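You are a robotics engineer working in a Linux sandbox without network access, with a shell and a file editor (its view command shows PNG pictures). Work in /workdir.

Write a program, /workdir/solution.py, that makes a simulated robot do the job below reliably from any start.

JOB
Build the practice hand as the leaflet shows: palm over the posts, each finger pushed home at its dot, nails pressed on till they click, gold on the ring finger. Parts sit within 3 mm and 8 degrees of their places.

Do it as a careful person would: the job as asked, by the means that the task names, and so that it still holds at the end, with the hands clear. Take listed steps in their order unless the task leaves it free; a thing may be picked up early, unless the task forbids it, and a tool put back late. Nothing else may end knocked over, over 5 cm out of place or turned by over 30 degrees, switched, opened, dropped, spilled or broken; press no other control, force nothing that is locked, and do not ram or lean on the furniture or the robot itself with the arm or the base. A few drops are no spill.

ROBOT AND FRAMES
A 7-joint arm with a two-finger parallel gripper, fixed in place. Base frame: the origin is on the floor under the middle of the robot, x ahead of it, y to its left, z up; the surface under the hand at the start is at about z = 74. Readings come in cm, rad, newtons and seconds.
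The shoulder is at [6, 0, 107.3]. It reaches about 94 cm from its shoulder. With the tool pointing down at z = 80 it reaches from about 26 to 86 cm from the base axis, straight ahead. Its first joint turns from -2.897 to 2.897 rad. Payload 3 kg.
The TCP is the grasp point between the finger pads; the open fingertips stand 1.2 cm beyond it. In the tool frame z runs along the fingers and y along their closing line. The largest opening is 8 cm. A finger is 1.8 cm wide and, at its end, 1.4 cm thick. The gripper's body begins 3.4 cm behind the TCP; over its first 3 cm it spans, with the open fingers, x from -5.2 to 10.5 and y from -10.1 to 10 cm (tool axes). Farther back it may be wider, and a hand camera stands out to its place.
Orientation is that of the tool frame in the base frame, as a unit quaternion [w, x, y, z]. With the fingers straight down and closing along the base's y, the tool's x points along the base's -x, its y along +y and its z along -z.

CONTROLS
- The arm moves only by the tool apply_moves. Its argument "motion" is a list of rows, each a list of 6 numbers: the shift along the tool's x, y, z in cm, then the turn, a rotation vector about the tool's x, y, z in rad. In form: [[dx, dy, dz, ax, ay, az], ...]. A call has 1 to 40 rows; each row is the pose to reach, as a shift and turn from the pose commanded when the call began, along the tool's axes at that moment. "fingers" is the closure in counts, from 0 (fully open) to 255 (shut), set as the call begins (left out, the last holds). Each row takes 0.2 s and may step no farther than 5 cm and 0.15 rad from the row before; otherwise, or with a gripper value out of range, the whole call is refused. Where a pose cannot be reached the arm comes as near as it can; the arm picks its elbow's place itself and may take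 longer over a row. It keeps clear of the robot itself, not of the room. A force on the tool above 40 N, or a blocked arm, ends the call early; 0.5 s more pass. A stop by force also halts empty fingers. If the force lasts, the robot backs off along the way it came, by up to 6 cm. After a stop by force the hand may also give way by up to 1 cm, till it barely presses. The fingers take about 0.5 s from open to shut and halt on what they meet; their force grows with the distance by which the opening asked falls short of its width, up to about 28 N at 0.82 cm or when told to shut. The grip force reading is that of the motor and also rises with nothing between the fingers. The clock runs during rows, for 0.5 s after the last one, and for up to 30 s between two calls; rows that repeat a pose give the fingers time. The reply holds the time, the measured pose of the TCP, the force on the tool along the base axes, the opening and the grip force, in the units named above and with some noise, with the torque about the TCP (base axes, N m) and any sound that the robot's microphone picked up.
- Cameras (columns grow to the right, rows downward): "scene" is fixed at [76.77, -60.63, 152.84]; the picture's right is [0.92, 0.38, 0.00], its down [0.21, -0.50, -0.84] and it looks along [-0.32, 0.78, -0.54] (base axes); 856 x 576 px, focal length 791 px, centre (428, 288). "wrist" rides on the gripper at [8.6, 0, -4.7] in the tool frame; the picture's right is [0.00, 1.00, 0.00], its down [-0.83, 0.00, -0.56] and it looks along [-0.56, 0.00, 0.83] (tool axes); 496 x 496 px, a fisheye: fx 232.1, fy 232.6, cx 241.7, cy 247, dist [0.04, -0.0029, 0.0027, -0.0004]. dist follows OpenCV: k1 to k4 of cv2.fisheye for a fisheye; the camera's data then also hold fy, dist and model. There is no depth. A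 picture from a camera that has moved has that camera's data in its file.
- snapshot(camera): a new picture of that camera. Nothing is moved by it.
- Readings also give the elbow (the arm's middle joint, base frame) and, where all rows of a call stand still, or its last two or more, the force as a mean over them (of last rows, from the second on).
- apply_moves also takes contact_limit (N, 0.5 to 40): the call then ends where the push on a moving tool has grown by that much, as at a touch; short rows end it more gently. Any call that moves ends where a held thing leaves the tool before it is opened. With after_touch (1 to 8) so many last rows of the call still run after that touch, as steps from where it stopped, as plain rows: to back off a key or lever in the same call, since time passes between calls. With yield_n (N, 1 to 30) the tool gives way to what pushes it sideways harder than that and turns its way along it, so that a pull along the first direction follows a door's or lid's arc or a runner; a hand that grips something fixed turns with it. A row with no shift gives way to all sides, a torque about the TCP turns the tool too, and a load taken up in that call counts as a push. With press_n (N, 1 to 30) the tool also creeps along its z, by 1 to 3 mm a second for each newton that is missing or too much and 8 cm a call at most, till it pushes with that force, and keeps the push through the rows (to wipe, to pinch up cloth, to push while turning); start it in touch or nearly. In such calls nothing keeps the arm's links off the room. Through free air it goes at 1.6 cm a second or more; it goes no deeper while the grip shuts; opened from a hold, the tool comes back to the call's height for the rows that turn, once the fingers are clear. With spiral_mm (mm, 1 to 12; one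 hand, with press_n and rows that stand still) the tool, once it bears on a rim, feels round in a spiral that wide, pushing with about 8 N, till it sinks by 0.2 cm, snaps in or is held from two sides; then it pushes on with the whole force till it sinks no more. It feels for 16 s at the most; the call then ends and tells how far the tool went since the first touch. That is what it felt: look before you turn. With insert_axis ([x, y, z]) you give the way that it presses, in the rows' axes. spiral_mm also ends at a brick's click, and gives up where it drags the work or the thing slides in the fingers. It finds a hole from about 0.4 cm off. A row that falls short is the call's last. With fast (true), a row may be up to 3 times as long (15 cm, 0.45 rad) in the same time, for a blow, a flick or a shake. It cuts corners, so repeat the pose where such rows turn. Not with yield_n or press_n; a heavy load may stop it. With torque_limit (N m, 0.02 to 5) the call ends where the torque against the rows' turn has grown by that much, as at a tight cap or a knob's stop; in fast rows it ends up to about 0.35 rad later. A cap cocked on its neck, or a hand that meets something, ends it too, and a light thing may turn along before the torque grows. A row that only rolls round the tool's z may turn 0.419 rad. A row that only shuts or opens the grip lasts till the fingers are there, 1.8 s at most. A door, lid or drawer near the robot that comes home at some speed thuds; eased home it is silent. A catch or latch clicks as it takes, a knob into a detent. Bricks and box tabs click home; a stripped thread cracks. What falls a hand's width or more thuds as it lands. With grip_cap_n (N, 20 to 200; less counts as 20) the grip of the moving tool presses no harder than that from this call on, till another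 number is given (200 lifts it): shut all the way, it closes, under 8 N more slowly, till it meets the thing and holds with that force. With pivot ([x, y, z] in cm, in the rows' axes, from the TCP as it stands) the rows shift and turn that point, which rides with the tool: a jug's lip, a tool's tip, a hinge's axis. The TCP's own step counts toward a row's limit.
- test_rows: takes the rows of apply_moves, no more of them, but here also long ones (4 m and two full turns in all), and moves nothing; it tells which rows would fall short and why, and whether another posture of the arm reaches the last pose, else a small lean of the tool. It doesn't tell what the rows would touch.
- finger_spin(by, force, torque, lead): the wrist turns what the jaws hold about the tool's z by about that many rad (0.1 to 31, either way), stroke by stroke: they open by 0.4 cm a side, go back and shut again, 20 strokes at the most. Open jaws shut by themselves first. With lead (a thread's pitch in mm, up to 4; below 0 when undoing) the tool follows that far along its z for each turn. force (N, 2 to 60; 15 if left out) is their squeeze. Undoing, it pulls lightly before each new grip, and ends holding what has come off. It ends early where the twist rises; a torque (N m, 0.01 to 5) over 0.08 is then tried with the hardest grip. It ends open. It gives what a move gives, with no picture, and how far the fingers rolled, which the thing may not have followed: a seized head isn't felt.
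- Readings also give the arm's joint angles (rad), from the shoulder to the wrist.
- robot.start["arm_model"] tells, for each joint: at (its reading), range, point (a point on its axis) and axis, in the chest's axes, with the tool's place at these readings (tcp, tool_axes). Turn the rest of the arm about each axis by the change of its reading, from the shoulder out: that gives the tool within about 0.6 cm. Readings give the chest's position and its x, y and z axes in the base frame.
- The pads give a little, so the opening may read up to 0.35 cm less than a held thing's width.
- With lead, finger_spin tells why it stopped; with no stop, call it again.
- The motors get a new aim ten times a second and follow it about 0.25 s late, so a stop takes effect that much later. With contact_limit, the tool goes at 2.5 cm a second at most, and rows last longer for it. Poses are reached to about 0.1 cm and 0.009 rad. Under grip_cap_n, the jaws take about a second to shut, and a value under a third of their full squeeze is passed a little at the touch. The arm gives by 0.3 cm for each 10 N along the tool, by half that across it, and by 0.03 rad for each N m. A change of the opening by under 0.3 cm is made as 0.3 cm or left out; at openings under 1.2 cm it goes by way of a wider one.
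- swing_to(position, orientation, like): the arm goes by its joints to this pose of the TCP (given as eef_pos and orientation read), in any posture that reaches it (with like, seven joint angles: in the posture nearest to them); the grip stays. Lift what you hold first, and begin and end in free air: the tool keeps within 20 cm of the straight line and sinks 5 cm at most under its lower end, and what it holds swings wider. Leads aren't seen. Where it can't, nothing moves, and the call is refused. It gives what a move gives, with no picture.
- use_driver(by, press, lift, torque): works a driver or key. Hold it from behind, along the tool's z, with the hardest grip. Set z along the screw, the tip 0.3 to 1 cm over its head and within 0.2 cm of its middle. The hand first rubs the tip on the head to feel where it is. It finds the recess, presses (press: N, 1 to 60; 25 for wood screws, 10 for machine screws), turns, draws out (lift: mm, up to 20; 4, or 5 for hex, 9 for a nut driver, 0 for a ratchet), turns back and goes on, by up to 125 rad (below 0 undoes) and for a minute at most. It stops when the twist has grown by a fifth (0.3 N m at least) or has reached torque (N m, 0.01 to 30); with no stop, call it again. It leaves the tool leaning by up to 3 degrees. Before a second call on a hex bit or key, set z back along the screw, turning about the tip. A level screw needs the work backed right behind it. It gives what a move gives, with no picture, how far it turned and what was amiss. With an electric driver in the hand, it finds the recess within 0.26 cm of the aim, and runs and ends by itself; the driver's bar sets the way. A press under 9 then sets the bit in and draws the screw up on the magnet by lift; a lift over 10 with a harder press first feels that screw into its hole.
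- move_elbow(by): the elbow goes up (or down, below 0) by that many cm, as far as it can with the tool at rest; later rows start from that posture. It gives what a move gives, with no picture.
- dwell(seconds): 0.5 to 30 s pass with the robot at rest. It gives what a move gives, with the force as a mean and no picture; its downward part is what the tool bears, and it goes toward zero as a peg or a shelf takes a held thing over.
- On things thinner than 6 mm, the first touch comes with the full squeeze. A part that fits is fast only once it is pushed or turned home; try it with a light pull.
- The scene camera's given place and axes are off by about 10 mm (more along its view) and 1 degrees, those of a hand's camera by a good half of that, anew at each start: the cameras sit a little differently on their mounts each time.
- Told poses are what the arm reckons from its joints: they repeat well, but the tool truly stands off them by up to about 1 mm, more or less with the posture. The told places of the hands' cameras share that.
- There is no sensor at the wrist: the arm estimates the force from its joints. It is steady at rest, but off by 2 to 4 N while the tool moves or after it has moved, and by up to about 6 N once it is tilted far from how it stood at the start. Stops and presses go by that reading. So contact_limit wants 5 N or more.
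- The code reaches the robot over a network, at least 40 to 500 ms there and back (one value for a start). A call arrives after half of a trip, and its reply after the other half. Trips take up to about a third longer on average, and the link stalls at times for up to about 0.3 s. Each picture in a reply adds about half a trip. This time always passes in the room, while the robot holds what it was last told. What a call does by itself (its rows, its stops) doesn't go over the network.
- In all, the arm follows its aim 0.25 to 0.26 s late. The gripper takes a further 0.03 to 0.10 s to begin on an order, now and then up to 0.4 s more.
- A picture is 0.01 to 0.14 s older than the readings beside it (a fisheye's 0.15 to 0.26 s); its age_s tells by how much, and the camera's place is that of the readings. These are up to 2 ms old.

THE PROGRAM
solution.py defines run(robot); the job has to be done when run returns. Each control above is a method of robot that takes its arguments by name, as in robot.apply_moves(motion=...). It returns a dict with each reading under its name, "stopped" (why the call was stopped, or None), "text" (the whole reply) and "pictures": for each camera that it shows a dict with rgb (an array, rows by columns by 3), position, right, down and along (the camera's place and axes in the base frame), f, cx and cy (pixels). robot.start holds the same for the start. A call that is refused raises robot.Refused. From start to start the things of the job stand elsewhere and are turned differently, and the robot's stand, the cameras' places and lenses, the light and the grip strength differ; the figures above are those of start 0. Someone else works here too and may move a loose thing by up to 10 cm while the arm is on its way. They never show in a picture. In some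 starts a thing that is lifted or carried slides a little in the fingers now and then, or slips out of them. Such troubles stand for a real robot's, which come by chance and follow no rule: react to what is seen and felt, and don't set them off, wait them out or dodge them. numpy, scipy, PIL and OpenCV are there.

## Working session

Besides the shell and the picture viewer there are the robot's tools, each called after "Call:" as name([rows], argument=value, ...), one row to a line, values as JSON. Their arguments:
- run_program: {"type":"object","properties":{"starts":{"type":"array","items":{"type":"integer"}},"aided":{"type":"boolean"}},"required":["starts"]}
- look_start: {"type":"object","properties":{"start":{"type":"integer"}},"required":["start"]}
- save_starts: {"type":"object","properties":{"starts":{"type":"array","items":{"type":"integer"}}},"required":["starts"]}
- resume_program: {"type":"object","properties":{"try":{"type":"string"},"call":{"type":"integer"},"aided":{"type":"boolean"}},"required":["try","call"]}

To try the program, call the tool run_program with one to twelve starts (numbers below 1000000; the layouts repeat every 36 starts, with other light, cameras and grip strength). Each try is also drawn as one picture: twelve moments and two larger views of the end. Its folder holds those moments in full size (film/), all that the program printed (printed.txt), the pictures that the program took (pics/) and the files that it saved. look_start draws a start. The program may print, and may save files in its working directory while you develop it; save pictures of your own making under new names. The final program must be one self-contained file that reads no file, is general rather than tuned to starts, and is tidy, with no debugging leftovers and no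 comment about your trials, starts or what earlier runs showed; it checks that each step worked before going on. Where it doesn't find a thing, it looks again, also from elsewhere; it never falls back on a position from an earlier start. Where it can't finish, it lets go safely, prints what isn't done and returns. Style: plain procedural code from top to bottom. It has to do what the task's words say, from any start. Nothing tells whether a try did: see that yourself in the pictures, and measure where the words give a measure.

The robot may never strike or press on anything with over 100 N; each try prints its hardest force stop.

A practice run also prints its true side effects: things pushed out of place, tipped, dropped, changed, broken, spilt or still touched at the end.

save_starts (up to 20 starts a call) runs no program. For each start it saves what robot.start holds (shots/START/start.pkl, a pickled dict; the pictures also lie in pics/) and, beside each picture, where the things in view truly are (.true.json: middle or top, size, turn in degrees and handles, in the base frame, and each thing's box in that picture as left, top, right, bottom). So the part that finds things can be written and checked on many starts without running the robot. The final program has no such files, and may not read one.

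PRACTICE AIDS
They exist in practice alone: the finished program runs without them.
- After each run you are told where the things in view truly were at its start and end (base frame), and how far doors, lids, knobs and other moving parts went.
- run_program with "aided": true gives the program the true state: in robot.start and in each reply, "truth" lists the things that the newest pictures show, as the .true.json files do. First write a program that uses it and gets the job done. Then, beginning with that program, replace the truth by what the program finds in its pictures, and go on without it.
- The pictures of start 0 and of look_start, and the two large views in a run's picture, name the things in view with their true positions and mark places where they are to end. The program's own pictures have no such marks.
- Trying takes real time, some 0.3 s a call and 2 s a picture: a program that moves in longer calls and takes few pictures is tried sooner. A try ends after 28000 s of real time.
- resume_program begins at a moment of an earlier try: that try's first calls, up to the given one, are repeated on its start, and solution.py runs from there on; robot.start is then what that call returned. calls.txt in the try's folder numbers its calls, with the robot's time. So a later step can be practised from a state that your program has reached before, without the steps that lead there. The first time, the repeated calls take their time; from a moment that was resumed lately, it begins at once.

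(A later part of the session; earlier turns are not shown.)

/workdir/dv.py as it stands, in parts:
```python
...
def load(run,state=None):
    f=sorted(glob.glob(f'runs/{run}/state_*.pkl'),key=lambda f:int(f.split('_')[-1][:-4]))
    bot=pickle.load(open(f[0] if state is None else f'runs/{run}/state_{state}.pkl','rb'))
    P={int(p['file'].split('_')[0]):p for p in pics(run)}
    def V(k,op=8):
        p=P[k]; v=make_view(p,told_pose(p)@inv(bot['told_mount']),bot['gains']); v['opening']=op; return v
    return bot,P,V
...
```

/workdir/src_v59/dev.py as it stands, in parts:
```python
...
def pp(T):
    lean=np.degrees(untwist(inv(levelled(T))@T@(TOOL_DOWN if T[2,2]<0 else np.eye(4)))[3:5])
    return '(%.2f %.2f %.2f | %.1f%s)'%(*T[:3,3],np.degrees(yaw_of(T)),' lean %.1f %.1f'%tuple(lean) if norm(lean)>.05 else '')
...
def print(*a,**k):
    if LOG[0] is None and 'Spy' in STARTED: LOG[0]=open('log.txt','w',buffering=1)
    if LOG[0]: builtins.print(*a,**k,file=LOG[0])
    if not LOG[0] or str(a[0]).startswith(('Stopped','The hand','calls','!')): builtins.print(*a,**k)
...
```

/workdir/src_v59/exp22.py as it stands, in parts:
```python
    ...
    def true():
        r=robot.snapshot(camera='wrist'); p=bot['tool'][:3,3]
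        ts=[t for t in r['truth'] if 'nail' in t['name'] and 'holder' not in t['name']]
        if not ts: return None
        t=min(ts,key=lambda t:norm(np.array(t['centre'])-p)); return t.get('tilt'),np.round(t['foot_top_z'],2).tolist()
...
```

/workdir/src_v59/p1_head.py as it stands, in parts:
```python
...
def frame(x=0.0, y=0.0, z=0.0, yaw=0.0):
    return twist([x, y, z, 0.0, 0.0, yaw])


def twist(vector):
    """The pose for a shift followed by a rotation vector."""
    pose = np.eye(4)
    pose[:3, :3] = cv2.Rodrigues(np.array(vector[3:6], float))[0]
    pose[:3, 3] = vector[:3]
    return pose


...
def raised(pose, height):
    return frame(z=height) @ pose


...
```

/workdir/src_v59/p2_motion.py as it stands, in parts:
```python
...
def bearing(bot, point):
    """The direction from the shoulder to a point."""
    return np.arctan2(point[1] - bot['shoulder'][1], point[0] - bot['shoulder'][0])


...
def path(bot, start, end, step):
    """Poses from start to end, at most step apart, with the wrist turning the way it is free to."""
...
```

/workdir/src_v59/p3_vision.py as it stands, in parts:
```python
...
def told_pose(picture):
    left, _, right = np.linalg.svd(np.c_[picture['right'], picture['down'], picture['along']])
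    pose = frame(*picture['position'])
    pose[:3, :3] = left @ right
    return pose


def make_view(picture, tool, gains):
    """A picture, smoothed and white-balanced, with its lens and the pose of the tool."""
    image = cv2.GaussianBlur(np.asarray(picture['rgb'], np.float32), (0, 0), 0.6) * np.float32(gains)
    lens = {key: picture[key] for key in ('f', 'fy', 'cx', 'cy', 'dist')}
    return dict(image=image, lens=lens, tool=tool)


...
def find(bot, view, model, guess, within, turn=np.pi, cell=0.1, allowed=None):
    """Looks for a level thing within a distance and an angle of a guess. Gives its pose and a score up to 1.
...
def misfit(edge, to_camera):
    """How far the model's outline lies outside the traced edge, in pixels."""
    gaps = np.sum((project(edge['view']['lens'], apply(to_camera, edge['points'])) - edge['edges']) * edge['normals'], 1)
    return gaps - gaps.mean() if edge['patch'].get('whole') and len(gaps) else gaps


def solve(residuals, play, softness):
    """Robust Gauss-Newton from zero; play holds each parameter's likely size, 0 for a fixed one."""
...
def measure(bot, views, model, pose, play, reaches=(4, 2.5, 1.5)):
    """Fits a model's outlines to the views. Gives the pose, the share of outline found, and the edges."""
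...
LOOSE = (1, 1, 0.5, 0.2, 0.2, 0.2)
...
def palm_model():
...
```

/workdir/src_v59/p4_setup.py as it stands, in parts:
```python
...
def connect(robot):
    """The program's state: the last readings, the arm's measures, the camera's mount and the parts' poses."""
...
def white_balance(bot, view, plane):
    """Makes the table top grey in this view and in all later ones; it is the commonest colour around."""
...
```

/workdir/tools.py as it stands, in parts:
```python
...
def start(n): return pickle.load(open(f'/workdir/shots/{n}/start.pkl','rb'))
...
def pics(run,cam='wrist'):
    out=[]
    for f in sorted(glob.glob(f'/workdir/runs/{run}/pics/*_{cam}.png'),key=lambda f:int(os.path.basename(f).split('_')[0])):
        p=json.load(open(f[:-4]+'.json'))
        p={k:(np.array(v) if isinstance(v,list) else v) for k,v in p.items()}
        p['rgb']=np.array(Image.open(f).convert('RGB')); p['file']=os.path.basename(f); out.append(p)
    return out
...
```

```bash
cd /workdir && cat src/p7_steps.py src/dev.py src/exp28.py tmp/c3.py dv.py
```

```text
# ---------------------------------------------------------------- the steps; each gives True once it sees its work done

def locate_posts(bot):
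    """Where the palm belongs, from three views of the posts."""
    model = posts_model()
    for _ in range(2):
        guess = bot['stand'] @ frame(*POSTS_ON_STAND)
        views = []
        for x, y in ((-1, -5), (-1, 5), (-2, 0)):
            travel(bot, guess @ tool_at((x, y, 7), 0), fingers=0)
            views.append(look(bot))
        pose, score = find(bot, views[0], model, guess, 2.5, 0.12)
        pose, share, _ = measure(bot, views, model, pose, LYING, (8, 5, 3, 2))
        print('posts', round(score, 2), round(share, 2), pp(pose), versus('stand', pose @ inv(frame(*POSTS_ON_STAND))))  #D
        if score > 0.25 and share > 0.5:
            bot['stand'] = pose @ inv(frame(*POSTS_ON_STAND))
            return pose
        find_stand(bot)
    raise Trouble('the posts are not to be found')


def mount_palm(bot):
    palm = locate(bot, 'palm')
    stand, score = find(bot, bot['views']['palm'][0], stand_model(), bot['stand'], 2, 0.15, 0.25)
    along, across, above, turn = offset(palm, stand @ frame(*POSTS_ON_STAND))
    print('   stand by palm', round(score, 2), pp(inv(bot['stand']) @ stand))  #D
    if score > 0.35 and np.hypot(along, across) < 2.2 and abs(above) < 0.25 and abs(turn) < 0.15 and tilt_of(palm) < 0.04:
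        return True
    posts = locate_posts(bot)
    grip, target = plan(bot, 'palm', [posts, posts @ frame(-9.0)])
    held = pick(bot, 'palm', grip)
    if target is not posts:
        put(bot, 'palm', held, target, palm)
        return False
    carry(bot, 'palm', held, raised(posts, POST_HEIGHT + 1.0))
    for x, y in ((0, 0), (0, 0), (0.25, 0), (-0.25, 0), (0, 0.25), (0, -0.25)):
        held = palm_in_hand(bot, look(bot), held)
        place = posts @ frame(x, y)
        go(bot, raised(place, POST_HEIGHT + 0.4) @ inv(held), step=0.5)
        if nudge(bot, raised(place, 1.0) @ inv(held), 8, 0.15) < 0.4 and set_down(bot, 'palm', held, place):
            return False
        go(bot, raised(place, POST_HEIGHT + 1.0) @ inv(held), step=0.5)
    put(bot, 'palm', held, palm)
    raise Trouble('the palm does not go over the posts')


def shift_hand(bot, palm):
    """Notes a new pose of the palm, and takes all that is on the stand to have moved along."""
    motion = palm @ inv(bot['parts']['palm'])
    bot['parts'].update({name: motion @ pose for name, pose in bot['parts'].items() if on_stand(bot, pose[:3, 3])}, palm=palm)


def follow_hand(bot):
    """Finds the palm anew, and with it the stand."""
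    known = bot['parts']['palm']
    try:
        palm = levelled(locate(bot, 'palm'))
    finally:
        bot['parts']['palm'] = known
    shift_hand(bot, palm)
    bot['stand'] = at_height(palm, TABLE + STAND_SIZE[2]) @ inv(frame(*POSTS_ON_STAND))


def see_palm(bot, views):
    """Measures the palm on its posts again. Tells whether it is still about where it was."""
    pose, score = find(bot, views[0], palm_model(), bot['parts']['palm'], 1.5, 0.1)
    pose, share, _ = measure(bot, views, palm_model(), pose, LEVEL)
    print('   hand', round(score, 2), round(share, 2), pp(pose), versus('palm', pose))  #D
    if score < 0.2 or share < 0.5:
        return False
    shift_hand(bot, pose)
    return True


def survey_hand(bot, name, guess):
    """Measures the palm, and a finger that should be near a pose in the palm's frame. Tells whether it is there."""
    for _ in range(2):
        palm = bot['parts']['palm']
        middle = apply(palm @ guess, (-0.35 * FINGERS[name]['length'], 0, 1.5))
        views = [look_at(bot, middle, 12, 0.15, roll, yaw_of(palm @ seat_of(name))) for roll in (-0.25, 0.25)]
        if see_palm(bot, views):
            break
        follow_hand(bot)
    pose, score = max((find(bot, view, finger_model(name), bot['parts']['palm'] @ guess, 2.0, 0.3) for view in views),
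                      key=lambda found: found[1])
    pose, share, _ = measure(bot, views, finger_model(name), pose, LEVEL)
    print('   finger', name, round(score, 2), round(share, 2), pp(inv(bot['parts']['palm'] @ seat_of(name)) @ pose))  #D
    if score < 0.3 or share < 0.5:
        return False
    bot['parts'][name], bot['views'][name], bot['upset'][name] = pose, views, False
    return True


def is_home(bot, name):
    along, across, above, turn = offset(bot['parts'][name], bot['parts']['palm'] @ seat_of(name))
    return abs(along) < 0.13 and abs(across) < 0.2 and abs(above) < 0.25 and abs(turn) < 0.075


def before_peg(bot, name):
    """Whether a finger lies lined up in front of its peg, or part of the way on it."""
    along, across, above, turn = offset(bot['parts'][name], bot['parts']['palm'] @ seat_of(name))
    return -4.5 < along < 0.4 and abs(across) < 0.8 and abs(above) < 0.3 and abs(turn) < 0.2


def push_home(bot, name):
    """Takes a finger near its tip, where the jaws clear its neighbours, and slides it onto its peg."""
    seat = bot['parts']['palm'] @ seat_of(name)
    along = offset(bot['parts'][name], seat)[0]
    held = pick(bot, name, Grip(tips_at((0.9 - FINGERS[name]['length'], 0, 0.25), 0), FINGERS[name]['width'] + 0.6))
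    seat = at_height(seat, (bot['tool'] @ held)[2, 3])
    if along < -PEG_LENGTH - 0.1:
        go(bot, seat @ frame(-PEG_LENGTH - 0.4, 0, 0.03) @ inv(held), step=0.4)
    short = nudge(bot, seat @ frame(0.15, 0, 0.03) @ inv(held), 6, 0.1)
    print('   pushed', name, round(short, 2), pp(inv(seat) @ bot['tool'] @ held), bot['reply']['force'])  #D
    if short > 0.6:
        go(bot, seat @ frame(-PEG_LENGTH - 1.0, 0, 0.03) @ inv(held), step=0.3)
    bot['parts'][name] = levelled(bot['tool'] @ held)
    bot['aim'] = bot['tool']
    let_go(bot, 0.5)


def lay_out(bot, name):
    """Lays a finger in front of its peg; by way of the free corner if it has to be turned over or gripped anew."""
    lined_up = name in bot['parts'] and before_peg(bot, name)
    if not (lined_up and survey_hand(bot, name, inv(bot['parts']['palm']) @ bot['parts'][name]) and before_peg(bot, name)):
        locate(bot, name)
    if bot['upset'][name]:
        follow_hand(bot)
        set_finger_right(bot, name)
    elif not before_peg(bot, name):
        move_finger(bot, name, bot['parts']['palm'] @ seat_of(name) @ frame(-PEG_LENGTH - 1.5), free_corner(bot, name))
    else:
        return bool(lined_up)
    return False


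def mount_finger(bot, name):
    if not lay_out(bot, name):
        return False
    if is_home(bot, name):
        return True
    push_home(bot, name)
    return False


def bed_on_hand(bot, name):
    """Where a nail belongs when its finger is home and straight."""
    finger = NAILS[name]
    return at_height(bot['parts']['palm'] @ seat_of(finger), bot['parts'][finger][2, 3]) @ bed_of(finger)


def nail_on(bot, name):
    """Measures a nail on its fingertip. Tells whether it is there."""
    model = model_of(name)
    for _ in range(2):
        bed = bed_on_hand(bot, name)
        views = [look_at(bot, apply(bed, (0.4, 0, 0.2)), 11, 0.15, roll, yaw_of(bed)) for roll in (-0.3, 0.3)]
        if see_palm(bot, views):
            break
        follow_hand(bot)
    pose, score = find(bot, views[0], model, bed, 0.8, 0.6)
    pose, share, _ = measure(bot, views, model, pose, LEVEL)
    print('   nail on', name, round(score, 2), round(share, 2), pp(inv(bed_on_hand(bot, name)) @ pose))  #D
    if score < 0.3 or share < 0.5 or pin_shows(bot, views, name, pose):
        return False
    bot['parts'][name], bot['views'][name], bot['upset'][name] = pose, views, False
    return True


def twist_on_finger(bot, name):
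    """By how much a nail is turned on its finger, which may itself be swung a little on its peg."""
    _, across, _, turn = offset(bot['parts'][name], bed_on_hand(bot, name))
    return turn - across / bed_of(NAILS[name])[0, 3]


def straighten(bot, name, clicked):
    """Takes a nail on its fingertip and brings it, and the finger with it, into line. A clicked nail no longer turns."""
    turn = twist_on_finger(bot, name)
    held = pick(bot, name, Grip(tips_at((-0.2, 0, -0.1), 0), 2.2 + abs(turn), turn=0.0 if clicked else -turn))
    bed = at_height(bed_on_hand(bot, name), (bot['tool'] @ held)[2, 3])
    nudge(bot, bed @ frame(yaw=turn if clicked else 0.0) @ inv(held), 8, 0.1)
    let_go(bot, 0.6)


def press(bot, name):
    """Presses a nail that sits in its hole with the shut jaws until it clicks."""
    over = at_height(levelled(bot['parts'][name]), bed_on_hand(bot, name)[2, 3])
    over = over @ tips_at((-0.1, 0, NAIL_SECTIONS[4][2]), 0)
    travel(bot, raised(over, 1.5), fingers=255)
    go(bot, raised(over, 0.55), step=0.4)
    feel(bot, raised(over, -1.6), 33)
    go(bot, raised(bot['aim'], 1.0), step=0.3)
    go(bot, raised(over, 2.5), step=0.5)


def hover_over_hole(bot, name, held):
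    """Carries a nail over the hole of its finger. Gives its place there as seen from close by, and that view."""
    finger = NAILS[name]
    hole = dict(centre=(0, 0, 0), patches=[dict(kind='hole', points=circle(0, 0, 0, 0.19), whole=True)])
    for _ in range(2):
        bed = at_height(frame(*(bot['parts'][finger] @ bed_of(finger))[:3, 3], yaw_of(bed_on_hand(bot, name))),
                        bed_on_hand(bot, name)[2, 3])
        heading = yaw_of(bed @ inv(held))
        carry(bot, name, held, frame(1.5 * np.cos(heading), 1.5 * np.sin(heading), 2.8) @ bed)
        view = dict(look(bot), opening=2 * NAIL_SECTIONS[4][1])
        seen, share, _ = measure(bot, [view], hole, bed, (1, 1, 0, 0, 0, 0))
        print('   hole', round(share, 2), pp(inv(bed) @ seen))  #D
        if share > 0.5 and norm(seen[:2, 3] - bed[:2, 3]) < 0.35:
            return frame(*0.5 * (seen[:3, 3] - bed[:3, 3])) @ bed, view
        survey_hand(bot, finger, seat_of(finger))
    return bed, view


def seat_pin(bot, held, bed):
    """Lowers a nail till its pin is in the hole, trying around the aim if it meets the rim. Tells whether it got in."""
    rings = [(radius * np.cos(angle), radius * np.sin(angle)) for radius, count in ((0.14, 6), (0.27, 10))
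             for angle in 2 * np.pi * np.arange(count) / count]
    go(bot, raised(bed, 2.0) @ inv(held), step=0.8)
    rim = 0.0
    for x, y in [(0, 0)] + rings + [(0, 0)]:
        place = bed @ frame(x, y) @ inv(held)
        go(bot, raised(place, PIN_LENGTH + 0.5), step=0.3)
        sink_true(bot, raised(place, PIN_LENGTH + 0.1))
        feel(bot, place, 5)
        height = bot['tool'][2, 3] - place[2, 3]
        print('   pin', round(x, 2), round(y, 2), pp(inv(bed) @ bot['tool'] @ held))  #D
        if bot['reply']['stopped'] or bot['reply']['width'] < NAIL_GRIPPED[0]:
            raise Trouble('the nail has shifted in the jaws')
        if height < max(0.28, rim - 0.33):
            return True
        rim = max(rim, height)
        go(bot, raised(place, PIN_LENGTH + 0.5), step=0.3)
    return False


def fasten_nail(bot, name):
    """Straightens or presses a nail that sits in its hole. Tells whether neither is needed any more."""
    along, across, above, _ = offset(bot['parts'][name], bed_on_hand(bot, name))
    attempts, clicked = bot['attempts'], bot['clicks'] > bot['clicks_before'][name]
    crooked = along < -0.17 or abs(across) > 0.15 or (abs(twist_on_finger(bot, name)) > 0.06 and not clicked)
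    if crooked and attempts['straighten', name, clicked] < 3:
        attempts['straighten', name, clicked] += 1
        straighten(bot, name, clicked)
    elif clicked or (attempts['press', name] >= 2 and above < NAIL_PROUD):
        return True
    else:
        attempts['press', name] += 1
        press(bot, name)
    return False


def mount_nail(bot, name):
    if name in bot['parts'] and norm(offset(bot['parts'][name], bed_on_hand(bot, name))[:2]) < 1.0 and nail_on(bot, name):
        return fasten_nail(bot, name)
    strayed = name in bot['parts'] and on_stand(bot, bot['parts'][name][:3, 3])
    if not strayed and not mount_finger(bot, NAILS[name]):
        return False
    nail = locate(bot, name)
    loose = bot['upset'][name] or tilt_of(nail) > 0.1 or not in_holder(bot, nail)
    if loose and not set_nail_right(bot, name):
        return False
    grip, _ = plan(bot, name, [bed_on_hand(bot, name)])
    held = pick(bot, name, grip)
    if not (ROLLED_WIDTH if loose else NAIL_GRIPPED[0]) < bot['reply']['width'] < NAIL_GRIPPED[1] + abs(grip.turn):
        bot['blocked'].append(bot['tool'])
        raise Trouble('the %s sits badly in the jaws' % name)
    bot['clicks_before'][name] = bot['clicks']
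    go(bot, raised(bot['aim'], PIN_LENGTH + 0.3), step=0.3)
    bed, view = hover_over_hole(bot, name, held)
    held = nail_in_hand(bot, view, name, held)
    if not seat_pin(bot, held, bed):
        put(bot, name, held, at_height(frame(*bot['bench'][:3, 3], yaw_of(bed)), TABLE + BOARD + PIN_LENGTH))
        raise Trouble('the pin of the %s does not find its hole' % name)
    bot['parts'][name] = at_height(bed_on_hand(bot, name), (bot['tool'] @ held)[2, 3])
    across = offset(bot['parts'][name], bed)[1]
    go(bot, frame(*across * bed[:3, 1]) @ bot['tool'], step=0.1)
    let_go(bot, 0.6)
    return False


def take_stock(bot):
    """Finds the small parts roughly. The farthest red nail goes to the little finger, whose grip suits a long reach."""
    search(bot, list(NAILS))
    if not all(name in bot['parts'] for name in NAILS):
        raise Trouble('some nails are not to be found')
    reds = [name for name in NAILS if name.startswith('red')]
    bot['parts'].update(zip(reds, sorted((bot['parts'][name] for name in reds), key=lambda pose: norm(pose[:2, 3] - bot['shoulder'][:2]))))
    bot['holders'] = [apply(bot['parts'][name], (-0.6, 0, 0)) + 0.6 * bot['stand'][:3, 0] for name in NAILS]
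    bot['bench'] = find_bench(bot)
    search(bot, list(FINGERS), apply(bot['stand'], (0, 32, 0)))


def run(robot):
    robot = Spy(robot)  #D
    bot = connect(robot)
    steps = [('the palm', mount_palm, ())]
    steps += [('laying out the %s finger' % name, lay_out, (name,)) for name in NAILS.values()]
    steps += [('the %s finger' % name, mount_finger, (name,)) for name in FINGERS]
    steps += [('the nail of the %s finger' % finger, mount_nail, (name,)) for name, finger in NAILS.items()]
    steps += [('the last check of the %s finger' % finger, mount_nail, (name,)) for name, finger in NAILS.items()]
    try:
        insist(bot, find_stand, tries=2)
        insist(bot, calibrate, tries=3)
        insist(bot, take_stock, tries=2)
        while steps:
            print('=====', steps[0][0], robot.n, bot['reply']['time'])  #D
            keep(bot, robot.n)  #D
            insist(bot, steps[0][1], *steps[0][2], tries=32)
            steps.pop(0)
    except Trouble as trouble:
        print('Stopped because %s. Not done: %s.' % (trouble, ', '.join(step[0] for step in steps)))
    else:
        print('The hand is built.')
    move(bot, at_height(bot['aim'], TABLE + 20), fingers=0)
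    summary(robot, bot)  #D
# ---- dev helpers
import pickle, time
np.set_printoptions(precision=3,suppress=True,linewidth=200)
TR={}
def upd(r):
    for t in r.get('truth') or []:
        TR[t['name'].replace('practice ','').replace(' finger','') if 'nail' not in t['name'] else 'nail%.0f_%.0f'%tuple(t['centre'][:2])]=t
def tpose(name):
    t=TR[name]; F=frame(*t['centre'][:2],t['foot_top_z'][0],np.radians(t['yaw']+90))
    if name=='palm': return F@frame(4.75,1.2)
    if name=='stand': return F@frame(z=1.3)
    if name in FINGERS: return F@frame(FINGERS[name]['length']/2)
    return F@frame(.6,0,.5)
def versus(name,pose):
    if name in NAILS:
        ks=[k for k in TR if k.startswith('nail')]
        if not ks: return ''
        name=min(ks,key=lambda k:norm(np.array(TR[k]['centre'])-pose[:3,3]))
    return 'err '+pp(inv(tpose(name))@pose) if name in TR else ''
def pp(T):
    lean=np.degrees(untwist(inv(levelled(T))@T@(TOOL_DOWN if T[2,2]<0 else np.eye(4)))[3:5])
    return '(%.2f %.2f %.2f | %.1f%s)'%(*T[:3,3],np.degrees(yaw_of(T)),' lean %.1f %.1f'%tuple(lean) if norm(lean)>.05 else '')
class Spy:
    def __init__(s,robot): STARTED.add('Spy'); s.r=robot; s.start=robot.start; s.Refused=robot.Refused; s.n=0; s.pics=0; s.events=[]; s.t0=time.time(); upd(robot.start)
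    def __getattr__(s,k):
        f=getattr(s.r,k)
        def g(**kw):
            r=f(**kw); s.n+=1; upd(r); s.pics+=k=='snapshot'; s.t=r.get('time') or s.__dict__.get('t')
            if k=='apply_moves' and (r['stopped'] or 'heard' in r):
                print('      #%d'%s.n,{a:b for a,b in kw.items() if a!='motion'},r['eef_pos'],'F',r['force'],'w',r['width'],str(r['stopped']).replace('stopped in ','').replace('the force on the tool ','')[:40],r.get('heard',''))
            return r
        return g
def keep(bot,n):
    pickle.dump({k:v for k,v in bot.items() if k not in('robot','views')},open('state_%d.pkl'%n,'wb'))
def summary(robot,bot=None):
    if bot and 'stand' in bot and TR:
        TR.clear(); look_at(bot,bot['stand'][:3,3],24)
        if 'palm' in TR and 'stand' in TR:
            st,pm=tpose('stand'),tpose('palm'); nom=st@frame(*POSTS_ON_STAND)
            print('TRUE palm',pp(inv(nom)@pm))
            for f in FINGERS:
                b=nom@seat_of(f)@bed_of(f); ks=[k for k in TR if k.startswith('nail')]
                if f in TR and ks:
                    k=min(ks,key=lambda k:norm(np.array(TR[k]['centre'])-b[:3,3]))
                    print('TRUE',f,pp(inv(nom@seat_of(f)@frame(-FINGERS[f]['length']/2))@tpose(f)@frame(-FINGERS[f]['length']/2)),'nail',pp(inv(b)@tpose(k)))
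    print('calls',robot.n,'pics',robot.pics,'sim',robot.t,'real',round(time.time()-robot.t0))
def resumed(robot,state):
    robot=Spy(robot); bot=pickle.load(open(state,'rb')); bot['robot']=robot; bot['views']={}
    take_readings(bot,robot.start); bot['aim']=bot['tool']
    for k,v in dict(upset={},blocked=[],attempts=Counter(),holding=None,clicks_before=Counter()).items(): bot.setdefault(k,v)
    if 'bench' not in bot:
        import glob; f=sorted(glob.glob(state.rsplit('_',1)[0]+'_*.pkl'),key=lambda f:int(f.split('_')[-1][:-4]))[0]; b0=pickle.load(open(f,'rb'))
        bot['holders']=b0['holders']=[apply(b0['parts'][name], (-0.6, 0, 0)) + 0.6 * b0['stand'][:3, 0] for name in NAILS]; bot['bench']=find_bench(b0)
    return robot,bot
import builtins
LOG=[None]
def print(*a,**k):
    if LOG[0] is None and 'Spy' in STARTED: LOG[0]=open('log.txt','w',buffering=1)
    if LOG[0]: builtins.print(*a,**k,file=LOG[0])
    if not LOG[0] or str(a[0]).startswith(('Stopped','The hand','calls','!')): builtins.print(*a,**k)
STARTED=set()

def all_steps():
    steps = [('the palm', mount_palm, ())]
    steps += [('laying out the %s finger' % name, lay_out, (name,)) for name in NAILS.values()]
    steps += [('the %s finger' % name, mount_finger, (name,)) for name in FINGERS]
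    steps += [('the nail of the %s finger' % finger, mount_nail, (name,)) for name, finger in NAILS.items()]
    return steps + [('the last check of the %s finger' % finger, mount_nail, (name,)) for name, finger in NAILS.items()]
def go_on(robot,bot,steps,tries=24):
    try:
        for s in steps:
            print('=====', s[0], robot.n, bot['reply']['time']); keep(bot,robot.n)
            insist(bot,s[1],*s[2],tries=tries)
    except Trouble as t: print('Stopped',t)
    summary(robot,bot)
def run(robot):
    global carry
    robot=Spy(robot); bot=connect(robot); rng=np.random.default_rng(int(abs(robot.start['eef_pos'][0])*100)+SEED)
    for s in (find_stand,calibrate,take_stock): insist(bot,s)
    real=carry; done=[]
    def carry(bot,name,held,pose):
        if len(done)>=3: return real(bot,name,held,pose)
        done.append(name); end=pose@inv(held)
        go(bot,at_height(bot['aim'],end[2,3]),step=1)
        way=path(bot,bot['aim'],end,.5); i=int(len(way)*rng.uniform(.2,.9))
        go(bot,way[i],step=2.5)
        send(bot,(way+way[-1:]*9)[i+2:i+8:2],fingers=0); bot['holding']=None
        bot['parts'][name]=at_height(levelled(bot['tool']@held),resting_at(bot,name,bot['tool'][:3,3])[2,3])
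        print('===== dropped',name,robot.n,pp(inv(bot['stand'])@bot['parts'][name])); keep(bot,robot.n)
        raise Trouble('dropped on purpose')
    go_on(robot,bot,all_steps()[0:1],16)
SEED=0
import sys; sys.path.insert(0,'.')
from dv import *
P={int(p['file'].split('_')[0]):p for p in pics('060_start3')}
class R: start=pickle.load(open('shots/3/start.pkl','rb'))
bot=connect(R)
def V(k):
    v=make_view(P[k],told_pose(P[k])@inv(bot['told_mount']),bot['gains']); v['opening']=8; return v
print(sorted(P)[:6])
for k in sorted(P)[1:3]:
    v=V(k); d=bearing(bot,v['tool'][:3,3]); g=frame(*bot['shoulder'][:2],0,d)@frame(58,0,75.3); white_balance(bot,v,g); print(k,bot['gains'])
ims=[]
palm=frame(67.5,20.62,74.6,np.radians(-85.4))
for k in (7,9,14):
    v=V(k); pose,sc=find(bot,v,palm_model(),palm,3.5,.15); print(k,sc,pp(pose))
    c,s=top_view(bot,v,pose@frame(-5,0,2.1),10,.07)
    im=np.uint8(np.clip(c,0,255)).copy()
    for f in FINGERS.values(): cv2.circle(im,(int((f['knuckle'][0]+15)/.07),int((f['knuckle'][1]+10)/.07)),4,(0,255,255))
    ims+=[im]+[np.uint8(255*np.dstack([likeness(c,kk,.07)]*3)) for kk in('skin','white')]+[np.uint8(255*np.dstack([np.max([likeness(c,kk,.07) for kk in FINGERS],0)]*3))]
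sheet(ims,4,'tmp/a.png')
print({k:P[9][k] for k in('f','fy','cx','cy','dist')})
from tools import *
from solution import *
def load(run,state=None):
    f=sorted(glob.glob(f'runs/{run}/state_*.pkl'),key=lambda f:int(f.split('_')[-1][:-4]))
    bot=pickle.load(open(f[0] if state is None else f'runs/{run}/state_{state}.pkl','rb'))
    P={int(p['file'].split('_')[0]):p for p in pics(run)}
    def V(k,op=8):
        p=P[k]; v=make_view(p,told_pose(p)@inv(bot['told_mount']),bot['gains']); v['opening']=op; return v
    return bot,P,V
def draw(bot,v,edges,pose,k=2,box=None):
    im=up(np.uint8(np.clip(v['image'],0,255)),k); cam=inv(camera_of(bot,v))@pose
    for e in edges:
        if e['view'] is not v: continue
        for q in project(v['lens'],apply(cam,e['points'])): cv2.circle(im,tuple(np.int32((q+.5)*k)),1,(0,255,0),-1)
        for q in e['edges']: cv2.circle(im,tuple(np.int32((q+.5)*k)),1,(0,0,255),-1)
    if box: c=np.int32(project(v['lens'],apply(cam,[-.6,0,.2]))*k); c=np.maximum(c,box*k); im=im[c[1]-box*k:c[1]+box*k,c[0]-box*k:c[0]+box*k]
    return im
def bycall(run):
    calls=[int(l.split()[0]) for l in open(f'runs/{run}/calls.txt') if 'snapshot' in l and l[0].isdigit()]
    files=sorted(int(os.path.basename(f).split('_')[0]) for f in glob.glob(f'runs/{run}/pics/*.png'))
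    files=[f for f in files if f>0]
    return dict(zip(calls,files))
```

```bash
cd /workdir && head -50 runs/060_start3/log.txt; ls runs/060_start3 | head -20; cat runs/060_start3/printed.txt | tail -20; python3 - <<'E'
import json,glob
for f in glob.glob('shots/3/pics/*true.json')+glob.glob('shots/3/*true.json'):
    print(f); 
    for t in json.load(open(f)): print(t if isinstance(t,str) else {k:t[k] for k in t if k in('name','centre','yaw','foot_top_z','size')})
E
```

```text
   elbow [-4.  0. 32.] [ 0.2 -0.4  0.   2.7  0.   0.9  0.2]
stand 0.89 (51.86 43.86 75.30 | 44.7) 
stand 0.86 (52.01 43.60 75.30 | 44.4) 
   elbow [-4.  3. 32.] [ 0.5 -0.4  0.2  2.5  0.1  1.1 -0.1]
   search palm 0.64 (67.50 20.62 74.60 | -85.4)
calib 0 0.59 0.33 (67.43 20.61 73.66 | -87.7 lean 0.8 7.3)
calib 0 0.39 0.54 (67.59 20.83 75.34 | -86.9 lean 6.1 7.2)
calib 0 0.49 0.39 (67.05 20.34 74.89 | -89.6 lean 1.7 9.9)
calib 0 0.38 0.3 (67.27 20.93 75.00 | -97.5 lean 15.4 0.8)
calib -60 0.44 0.48 (67.94 20.90 74.80 | -87.1 lean 3.7 -2.1)
calib 0 0.61 0.63 (67.52 19.95 76.43 | -89.1 lean 6.0 -5.3)
calib 60 0.56 0.35 (68.17 20.80 73.55 | -87.7 lean 1.8 10.8)
calib 120 0.57 0.5 (67.88 21.35 73.48 | -92.0 lean 1.1 12.1)
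Trying again: the palm was not seen well enough to calibrate the camera
   elbow [23. -6. 23.] [ 0.1  0.6  0.4  1.8 -0.3  0.8 -1.9]
   search palm 0.64 (67.48 20.59 74.60 | -85.5)
calib 0 0.58 0.32 (67.46 20.58 73.78 | -87.5 lean 0.7 6.0)
calib 0 0.39 0.6 (67.55 20.83 75.30 | -87.5 lean 7.3 7.6)
calib 0 0.49 0.43 (67.13 20.30 74.82 | -89.8 lean 3.7 9.4)
calib 0 0.39 0.35 (67.08 20.95 75.42 | -98.0 lean 16.1 -2.4)
calib -60 0.44 0.47 (67.88 20.90 74.80 | -87.1 lean 1.4 -1.6)
calib 0 0.61 0.59 (67.44 19.93 76.60 | -89.9 lean 7.9 -6.6)
calib 60 0.55 0.42 (68.19 20.82 73.31 | -88.1 lean 2.4 13.9)
calib 120 0.57 0.47 (67.86 21.41 73.35 | -92.7 lean 2.3 13.1)
Trying again: the palm was not seen well enough to calibrate the camera
   elbow [23. -5. 23.] [ 0.1  0.6  0.4  1.8 -0.3  0.8 -1.9]
   search palm 0.64 (67.46 20.58 74.60 | -85.4)
calib 0 0.58 0.41 (67.47 20.82 72.68 | -90.1 lean 4.0 19.0)
calib 0 0.38 0.39 (68.41 20.67 75.24 | -84.1 lean 8.5 3.9)
calib 0 0.48 0.39 (67.07 20.33 74.83 | -89.8 lean 2.8 9.8)
calib 0 0.38 0.32 (67.22 20.95 75.35 | -97.0 lean 15.1 -1.7)
calib -60 0.43 0.56 (66.94 21.11 75.24 | -86.4 lean 1.4 8.9)
calib 0 0.62 0.45 (68.58 20.53 75.02 | -87.9 lean 7.2 -4.5)
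calib 60 0.55 0.47 (68.22 20.95 72.94 | -88.8 lean 2.9 21.2)
calib 120 0.57 0.48 (69.10 20.20 76.58 | -86.4 lean -0.5 -0.1)
Trying again: the palm was not seen well enough to calibrate the camera
   elbow [23. -5. 23.] [ 0.1  0.6  0.4  1.8 -0.3  0.8 -1.9]
   search palm 0.64 (67.49 20.58 74.60 | -85.4)
calib 0 0.59 0.45 (67.51 20.87 72.52 | -91.3 lean 5.0 23.2)
calib 0 0.39 0.4 (68.42 20.67 75.27 | -84.1 lean 9.4 4.2)
calib 0 0.49 0.39 (67.11 20.34 74.78 | -90.2 lean 4.3 9.8)
calib 0 0.38 0.32 (67.28 20.88 74.94 | -97.1 lean 15.7 1.5)
calib -60 0.44 0.37 (67.92 21.10 75.01 | -83.5 lean 6.8 6.8)
calib 0 0.61 0.61 (67.47 19.98 76.58 | -90.1 lean 8.6 -7.1)
calib 60 0.56 0.47 (68.19 20.93 72.94 | -88.9 lean 2.7 21.6)
calib 120 0.58 0.47 (67.91 21.32 73.44 | -92.5 lean 1.6 13.0)
Trying again: the palm was not seen well enough to calibrate the camera
   elbow [23. -5. 23.] [ 0.1  0.6  0.4  1.8 -0.3  0.8 -1.9]
   search palm 0.63 (67.53 20.60 74.60 | -85.3)
calib 0 0.58 0.51 (67.80 19.61 76.56 | -86.2 lean 0.2 -5.1)
calls.txt
film
film.png
log.txt
pics
printed.txt
solution.py
Traceback (most recent call last):
  File "solution.py", line 1831, in run
    for s in (find_stand,calibrate,take_stock): insist(bot,s)
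                                                ~~~~~~^^^^^^^
  File "solution.py", line 1238, in insist
    raise Trouble(reason)
<run_path>.Trouble: the palm was not seen well enough to calibrate the camera
shots/3/pics/000_wrist.true.json
time_s
things
shots/3/pics/000_scene.true.json
time_s
things
```

```bash
cd /workdir && python3 - <<'E'
import json,glob
for s in range(0,40):
    try: T=json.load(open(f'shots/{s}/pics/000_scene.true.json'))['things']
    except Exception as e: print(s,'none'); continue
    p=[t for t in T if 'palm' in t['name']]
    print(s,[(t['name'],t['centre'],t['size'],t['yaw'],t.get('foot_top_z')) for t in p], [t['size'] for t in T if 'ring' in t['name'] or 'stand' in t['name']])
E
ls runs | grep -E "start(3|39|75|111)$"
```

```text
0 [('practice palm', [51.4, 21.8, 75.9], [10.7, 15.6, 2.7], 162.0, [74.6, 77.3]), ('palm board', [54.8, 20.4, 75.0], [21.0, 20.0, 2.0], -32.0, [74.0, 76.0])] [[25.0, 27.0, 4.5], [1.7, 7.6, 1.6]]
1 [('practice palm', [75.6, 27.8, 75.9], [10.7, 15.6, 2.7], -48.0, [74.6, 77.3])] [[25.0, 27.0, 4.5], [1.7, 7.6, 1.6]]
2 [('practice palm', [80.4, -26.1, 75.9], [10.7, 15.6, 2.7], -106.0, [74.6, 77.3])] [[25.0, 27.0, 4.5], [1.7, 7.6, 1.6]]
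3 [('practice palm', [66.5, 25.2, 75.9], [10.7, 15.6, 2.7], -176.0, [74.6, 77.3]), ('palm board', [70.0, 22.1, 75.0], [21.0, 20.0, 2.0], -52.0, [74.0, 76.0])] [[25.0, 27.0, 4.5], [1.7, 7.6, 1.6]]
4 [('practice palm', [55.7, 17.6, 75.9], [10.7, 15.6, 2.7], -32.0, [74.6, 77.3]), ('palm board', [58.1, 16.1, 75.0], [21.0, 20.0, 2.0], -32.0, [74.0, 76.0])] [[25.0, 27.0, 4.5], [1.7, 7.6, 1.6]]
5 [('practice palm', [62.8, 40.8, 75.9], [10.7, 15.6, 2.7], -67.0, [74.6, 77.3])] [[25.0, 27.0, 4.5], [1.7, 7.6, 1.6]]
6 [('practice palm', [59.8, 23.6, 75.9], [10.7, 15.6, 2.7], -40.0, [74.6, 77.3])] [[25.0, 27.0, 4.5], [1.7, 7.6, 1.6]]
7 [('practice palm', [64.4, 27.3, 75.9], [10.7, 15.6, 2.7], -47.0, [74.6, 77.3])] [[25.0, 27.0, 4.5], [1.7, 7.6, 1.6]]
8 [('practice palm', [60.6, 29.7, 75.9], [10.7, 15.6, 2.7], -44.0, [74.6, 77.3]), ('palm board', [62.5, 27.8, 75.0], [21.0, 20.0, 2.0], -44.0, [74.0, 76.0])] [[25.0, 27.0, 4.5], [1.7, 7.6, 1.6]]
9 [('practice palm', [73.0, 28.5, 75.9], [10.7, 15.6, 2.7], -45.0, [74.6, 77.3])] [[25.0, 27.0, 4.5], [1.7, 7.6, 1.6]]
10 [('practice palm', [57.4, 27.7, 75.9], [10.7, 15.6, 2.7], -43.0, [74.6, 77.3]), ('palm board', [59.4, 25.8, 75.0], [21.0, 20.0, 2.0], -43.0, [74.0, 76.0])] [[25.0, 27.0, 4.5], [1.7, 7.6, 1.6]]
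11 [('practice palm', [62.0, 35.1, 75.9], [10.7, 15.6, 2.7], 148.0, [74.6, 77.3])] [[25.0, 27.0, 4.5], [1.7, 7.6, 1.6]]
12 [('practice palm', [67.0, 29.3, 75.9], [10.7, 15.6, 2.7], -39.0, [74.6, 77.3])] [[25.0, 27.0, 4.5], [1.7, 7.6, 1.6]]
13 [('practice palm', [47.3, 36.2, 75.9], [10.7, 15.6, 2.7], 107.0, [74.6, 77.3]), ('palm board', [49.5, 31.4, 75.0], [21.0, 20.0, 2.0], -48.0, [74.0, 76.0])] [[25.0, 27.0, 4.5], [1.7, 7.6, 1.6]]
14 [('practice palm', [64.1, 34.8, 75.9], [10.7, 15.6, 2.7], 136.0, [74.6, 77.3])] [[25.0, 27.0, 4.5], [1.7, 7.6, 1.6]]
15 [('practice palm', [59.6, 26.5, 75.9], [10.7, 15.6, 2.7], -47.0, [74.6, 77.3])] [[25.0, 27.0, 4.5], [1.7, 7.6, 1.6]]
16 [('practice palm', [69.3, 32.8, 75.9], [10.7, 15.6, 2.7], -24.0, [74.6, 77.3])] [[25.0, 27.0, 4.5], [1.7, 7.6, 1.6]]
17 [('practice palm', [55.2, 23.3, 75.9], [10.7, 15.6, 2.7], -35.0, [74.6, 77.3]), ('palm board', [57.4, 21.7, 75.0], [21.0, 20.0, 2.0], -35.0, [74.0, 76.0])] [[25.0, 27.0, 4.5], [1.7, 7.6, 1.6]]
18 [('practice palm', [68.2, 37.0, 75.9], [10.7, 15.6, 2.7], -49.0, [74.6, 77.3])] [[25.0, 27.0, 4.5], [1.7, 7.6, 1.6]]
19 [('practice palm', [61.0, 30.9, 75.9], [10.7, 15.6, 2.7], -49.0, [74.6, 77.3]), ('palm board', [62.8, 28.9, 75.0], [21.0, 20.0, 2.0], -49.0, [74.0, 76.0])] [[25.0, 27.0, 4.5], [1.7, 7.6, 1.6]]
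20 [('practice palm', [51.3, 35.2, 75.9], [10.7, 15.6, 2.7], -51.0, [74.6, 77.3]), ('palm board', [53.0, 33.1, 75.0], [21.0, 20.0, 2.0], -51.0, [74.0, 76.0])] [[25.0, 27.0, 4.5], [1.7, 7.6, 1.6]]
21 [('practice palm', [60.0, 42.0, 75.9], [10.7, 15.6, 2.7], 126.0, [74.6, 77.3]), ('palm board', [62.8, 37.6, 75.0], [21.0, 20.0, 2.0], -45.0, [74.0, 76.0])] [[25.0, 27.0, 4.5], [1.7, 7.6, 1.6]]
22 [('practice palm', [58.1, 29.6, 75.9], [10.7, 15.6, 2.7], -51.0, [74.6, 77.3]), ('palm board', [59.8, 27.5, 75.0], [21.0, 20.0, 2.0], -51.0, [74.0, 76.0])] [[25.0, 27.0, 4.5], [1.7, 7.6, 1.6]]
23 [('practice palm', [49.2, 35.9, 75.9], [10.7, 15.6, 2.7], 140.0, [74.6, 77.3])] [[25.0, 27.0, 4.5], [1.7, 7.6, 1.6]]
24 [('practice palm', [59.1, 23.0, 75.9], [10.7, 15.6, 2.7], -49.0, [74.6, 77.3])] [[25.0, 27.0, 4.5], [1.7, 7.6, 1.6]]
25 [('practice palm', [75.8, 29.0, 75.9], [10.7, 15.6, 2.7], -38.0, [74.6, 77.3])] [[25.0, 27.0, 4.5], [1.7, 7.6, 1.6]]
26 [('practice palm', [67.6, 26.7, 75.9], [10.7, 15.6, 2.7], 149.0, [74.6, 77.3])] [[25.0, 27.0, 4.5], [1.7, 7.6, 1.6]]
27 [('practice palm', [62.9, -25.5, 75.9], [10.7, 15.6, 2.7], 87.0, [74.6, 77.3])] [[25.0, 27.0, 4.5], [1.7, 7.6, 1.6]]
28 [('practice palm', [59.0, 24.4, 75.9], [10.7, 15.6, 2.7], 125.0, [74.6, 77.3]), ('palm board', [62.8, 21.7, 75.0], [21.0, 20.0, 2.0], -50.0, [74.0, 76.0])] [[25.0, 27.0, 4.5], [1.7, 7.6, 1.6]]
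29 [('practice palm', [76.2, 31.9, 75.9], [10.7, 15.6, 2.7], -49.0, [74.6, 77.3])] [[25.0, 27.0, 4.5], [1.7, 7.6, 1.6]]
30 [('practice palm', [64.1, -14.3, 75.9], [10.7, 15.6, 2.7], -88.0, [74.6, 77.3])] [[25.0, 27.0, 4.5], [1.7, 7.6, 1.6]]
31 [('practice palm', [57.6, 33.9, 75.9], [10.7, 15.6, 2.7], -42.0, [74.6, 77.3]), ('palm board', [59.6, 32.1, 75.0], [21.0, 20.0, 2.0], -42.0, [74.0, 76.0])] [[25.0, 27.0, 4.5], [1.7, 7.6, 1.6]]
32 [('practice palm', [63.0, 17.3, 75.9], [10.7, 15.6, 2.7], -39.0, [74.6, 77.3])] [[25.0, 27.0, 4.5], [1.7, 7.6, 1.6]]
33 [('practice palm', [75.9, -11.8, 75.9], [10.7, 15.6, 2.7], -89.0, [74.6, 77.3])] [[25.0, 27.0, 4.5], [1.7, 7.6, 1.6]]
34 [('practice palm', [54.3, 35.0, 75.9], [10.7, 15.6, 2.7], 118.0, [74.6, 77.3]), ('palm board', [55.2, 30.6, 75.0], [21.0, 20.0, 2.0], -51.0, [74.0, 76.0])] [[25.0, 27.0, 4.5], [1.7, 7.6, 1.6]]
35 [('practice palm', [59.4, 35.4, 75.9], [10.7, 15.6, 2.7], -19.0, [74.6, 77.3])] [[25.0, 27.0, 4.5], [1.7, 7.6, 1.6]]
36 none
37 none
38 none
39 none
036_start39
051_start111
060_start3
```

View /workdir/tmp/a.png

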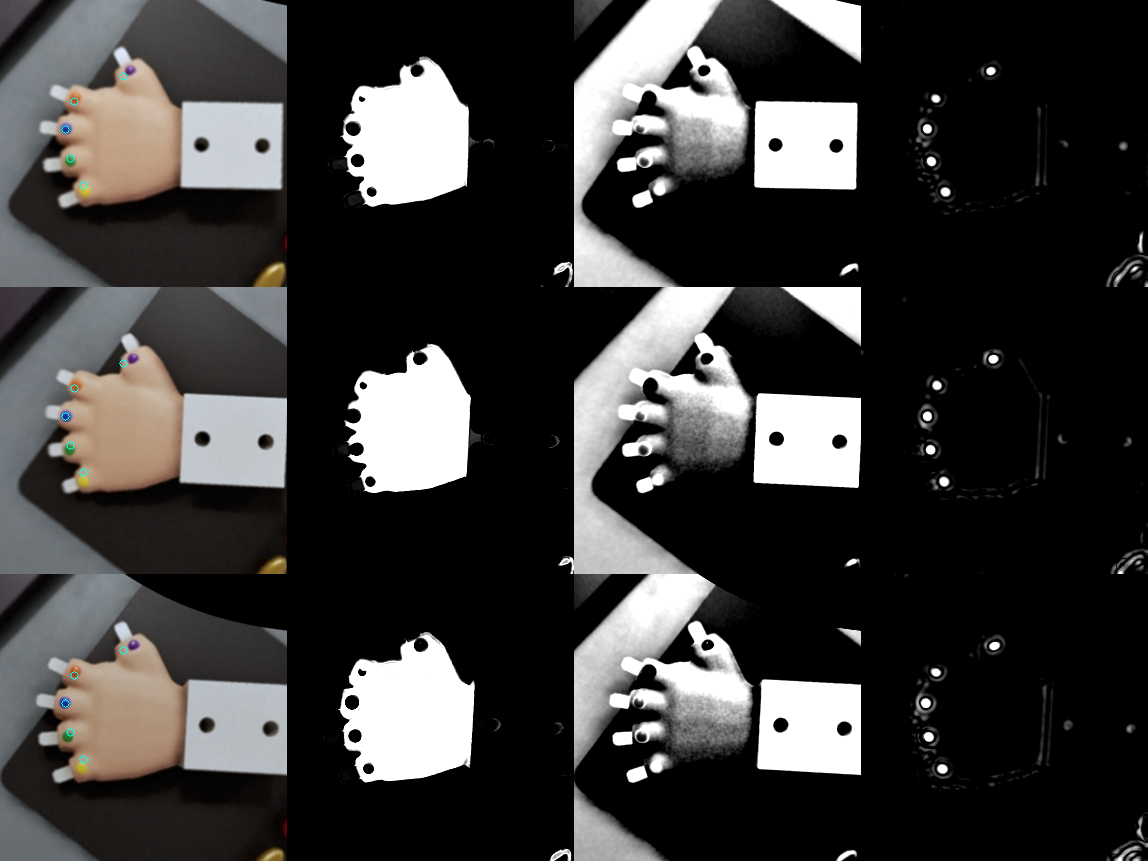

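```bash
cd /workdir && grep -h "^mount" runs/0[3-6]*/log.txt | awk '{print}' | cut -c1-70 | sort -u | head -70; cat > tmp/c4.py <<'E'
import sys; sys.path.insert(0,'.')
from dv import *
P={int(p['file'].split('_')[0]):p for p in pics('060_start3')}
class R: start=pickle.load(open('shots/3/start.pkl','rb'))
bot=connect(R)
def V(k):
    v=make_view(P[k],told_pose(P[k])@inv(bot['told_mount']),bot['gains']); v['opening']=8; return v
ks=sorted(P); print(ks[:16])
for k in ks[1:3]:
    v=V(k); d=bearing(bot,v['tool'][:3,3]); g=frame(*bot['shoulder'][:2],0,d)@frame(58,0,75.3); white_balance(bot,v,g)
palm=frame(67.5,20.62,74.6,np.radians(-85.4)); model=palm_model(); traced=[]
for k in ks[4:12]:
    v=V(k); t=time.time()
    fs=[find(bot,v,model,raised(palm,h),3.5,.15) for h in (-2,-1,0,1,2,3)]
    pose,sc=max(fs,key=lambda f:f[1])
    pose,share,edges=measure(bot,[v],model,pose,LOOSE,(6,4,2.5,1.5)); traced.append(edges)
    print(k,np.round([f[1] for f in fs],2),round(share,2),pp(pose),time.time()-t)
def misfits(values):
    mount, pose = bot['told_mount'] @ twist(values[:6]), palm @ twist(values[6:])
    return [np.concatenate([misfit(edge, inv(edge['view']['tool'] @ mount) @ pose) for edge in edges]) for edges in traced]
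play = [0.5] * 3 + [0.012] * 3 + [2, 2, 1, 0.1, 0.1, 0.2]
values = solve(lambda values: np.concatenate(misfits(values)), play, 20.0)
values += solve(lambda more: np.concatenate(misfits(values + more)), play, 1.0)
print('mount', values[:6].round(4), 'rms', np.round([np.median(np.abs(gaps)) for gaps in misfits(values)], 2), pp(palm@twist(values[6:])))
E
python3 tmp/c4.py
```

```text
mount [ 0.003  0.168  1.394 -0.002  0.012 -0.007] rms [0.27 0.25 0.39 
mount [ 0.011 -0.264 -1.285  0.001 -0.012  0.004] rms [0.24 0.21 0.24 
mount [ 0.023  0.385  0.262 -0.004  0.006  0.013] rms [0.12 0.14 0.16 
mount [ 0.045  0.464  0.476 -0.01  -0.003 -0.002] rms [0.15 0.21 0.28 
mount [ 0.108  0.654  0.844 -0.006  0.005  0.011] rms [0.19 0.13 0.26 
mount [ 0.141 -0.041 -0.712  0.011  0.005  0.002] rms [0.3  0.38 0.23 
mount [ 0.144  0.043 -0.621  0.002  0.003  0.006] rms [0.17 0.18 0.14 
mount [ 0.188 -0.188 -0.179  0.004  0.002 -0.002] rms [0.21 0.37 0.34 
mount [ 0.234 -0.65  -0.359  0.    -0.001  0.009] rms [0.23 0.15 0.19 
mount [ 0.261 -0.084 -0.272  0.002  0.011 -0.006] rms [0.14 0.23 0.29 
mount [ 0.28   0.029  0.305 -0.001  0.001 -0.002] rms [0.13 0.17 0.19 
mount [ 0.332  0.587  1.091 -0.001  0.     0.017] rms [0.13 0.21 0.16 
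mount [ 0.334  0.142  1.319  0.003 -0.004  0.008] rms [0.34 0.18 0.2  
mount [ 0.335  0.595  1.091 -0.    -0.     0.017] rms [0.15 0.16 0.14 
mount [ 0.461 -0.248 -0.197 -0.005 -0.001  0.002] rms [0.27 0.16 0.17 
mount [ 0.498  0.27  -0.214  0.001  0.008 -0.009] rms [0.27 0.23 0.24 
mount [ 0.509  0.094  1.036 -0.006  0.004  0.003] rms [0.27 0.21 0.21 
mount [ 0.827  0.36   1.257 -0.009 -0.007 -0.006] rms [0.14 0.26 0.3  
mount [-0.017 -0.673 -0.951 -0.012  0.011  0.013] rms [0.33 0.25 0.36 
mount [-0.048 -0.468  0.338 -0.009  0.012  0.012] rms [0.21 0.15 0.26 
mount [-0.048 -0.533  0.044 -0.011  0.     0.003] rms [0.14 0.17 0.29 
mount [-0.057 -0.074 -0.074 -0.006  0.001  0.001] rms [0.23 0.18 0.3  
mount [-0.073  0.077 -0.422  0.002  0.003  0.004] rms [0.17 0.29 0.17 
mount [-0.076 -0.408  0.623 -0.005  0.005  0.004] rms [0.35 0.21 0.18 
mount [-0.091  0.256  1.057 -0.014  0.004  0.003] rms [0.15 0.23 0.36 
mount [-0.108 -0.611 -1.038 -0.014  0.014 -0.006] rms [0.2  0.27 0.15 
mount [-0.112  0.76  -0.204 -0.001  0.011  0.001] rms [0.33 0.29 0.24 
mount [-0.186 -0.589  0.48  -0.006  0.007 -0.009] rms [0.14 0.23 0.15 
mount [-0.191 -0.063 -0.572 -0.004 -0.    -0.008] rms [0.17 0.21 0.2  
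mount [-0.191 -0.593  0.468 -0.007  0.007 -0.009] rms [0.22 0.24 0.16 
mount [-0.193  0.125 -0.124 -0.002 -0.011 -0.005] rms [0.27 0.24 0.26 
mount [-0.214  0.133 -0.136 -0.002 -0.01  -0.005] rms [0.27 0.22 0.26 
mount [-0.242  0.252 -0.623 -0.003  0.005  0.003] rms [0.26 0.12 0.17 
mount [-0.285 -0.579  1.169 -0.002  0.005  0.008] rms [0.19 0.35 0.16 
mount [-0.289 -0.22   0.604 -0.008  0.002  0.008] rms [0.13 0.13 0.28 
mount [-0.301 -0.206  0.623 -0.007  0.002  0.009] rms [0.14 0.17 0.25 
mount [-0.398  0.525  0.537  0.006  0.008  0.003] rms [0.2  0.13 0.15 
mount [-0.475  0.174 -0.476  0.003  0.013  0.009] rms [0.24 0.2  0.27 
mount [-0.497  0.023  0.905 -0.004 -0.007 -0.   ] rms [0.16 0.19 0.38 
mount [-0.673  0.149  0.584 -0.002  0.007  0.008] rms [0.24 0.24 0.3  
mount [0.004 0.357 0.119 0.003 0.003 0.005] rms [0.17 0.19 0.21 0.13 0
mount [0.273 0.205 0.724 0.004 0.005 0.005] rms [0.22 0.3  0.24 0.17 0
[0, 2, 4, 7, 9, 12, 14, 17, 19, 22, 24, 27, 31, 33, 36, 38]
9 [0.33 0.41 0.59 0.88 0.96 0.63] 0.97 (67.83 19.17 76.48 | -86.4 lean 0.2 -0.4) 0.4658200740814209
12 [0.32 0.37 0.39 0.75 0.99 0.76] 0.98 (67.36 20.46 76.80 | -86.4 lean 1.4 -0.4) 0.46489858627319336
14 [0.34 0.37 0.49 0.79 0.98 0.77] 0.93 (67.54 19.79 76.72 | -86.4 lean -0.1 -0.2) 0.4608805179595947
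17 [0.3  0.32 0.38 0.74 0.98 0.66] 0.92 (67.26 19.65 76.63 | -86.6 lean 0.6 -0.2) 0.449413537979126
19 [0.35 0.37 0.44 0.85 0.98 0.69] 0.96 (66.96 20.72 76.62 | -86.5 lean 0.7 -0.5) 0.4386577606201172
22 [0.33 0.44 0.61 0.91 0.97 0.79] 1.0 (67.25 19.58 76.66 | -86.6 lean 0.0 -0.6) 0.43949389457702637
24 [0.31 0.37 0.56 0.82 0.98 0.7 ] 0.97 (68.38 19.41 76.58 | -86.5 lean 0.7 -0.1) 0.45364856719970703
27 [0.33 0.38 0.58 0.81 0.96 0.74] 0.98 (69.10 20.22 76.57 | -86.5 lean -0.6 0.1) 0.4390554428100586
mount [ 0.364 -0.27   2.251  0.002  0.008 -0.004] rms [0.13 0.21 0.18 0.13 0.17 0.17 0.15 0.14] (68.07 20.48 74.56 | -86.0 lean -0.0 -0.1)
```

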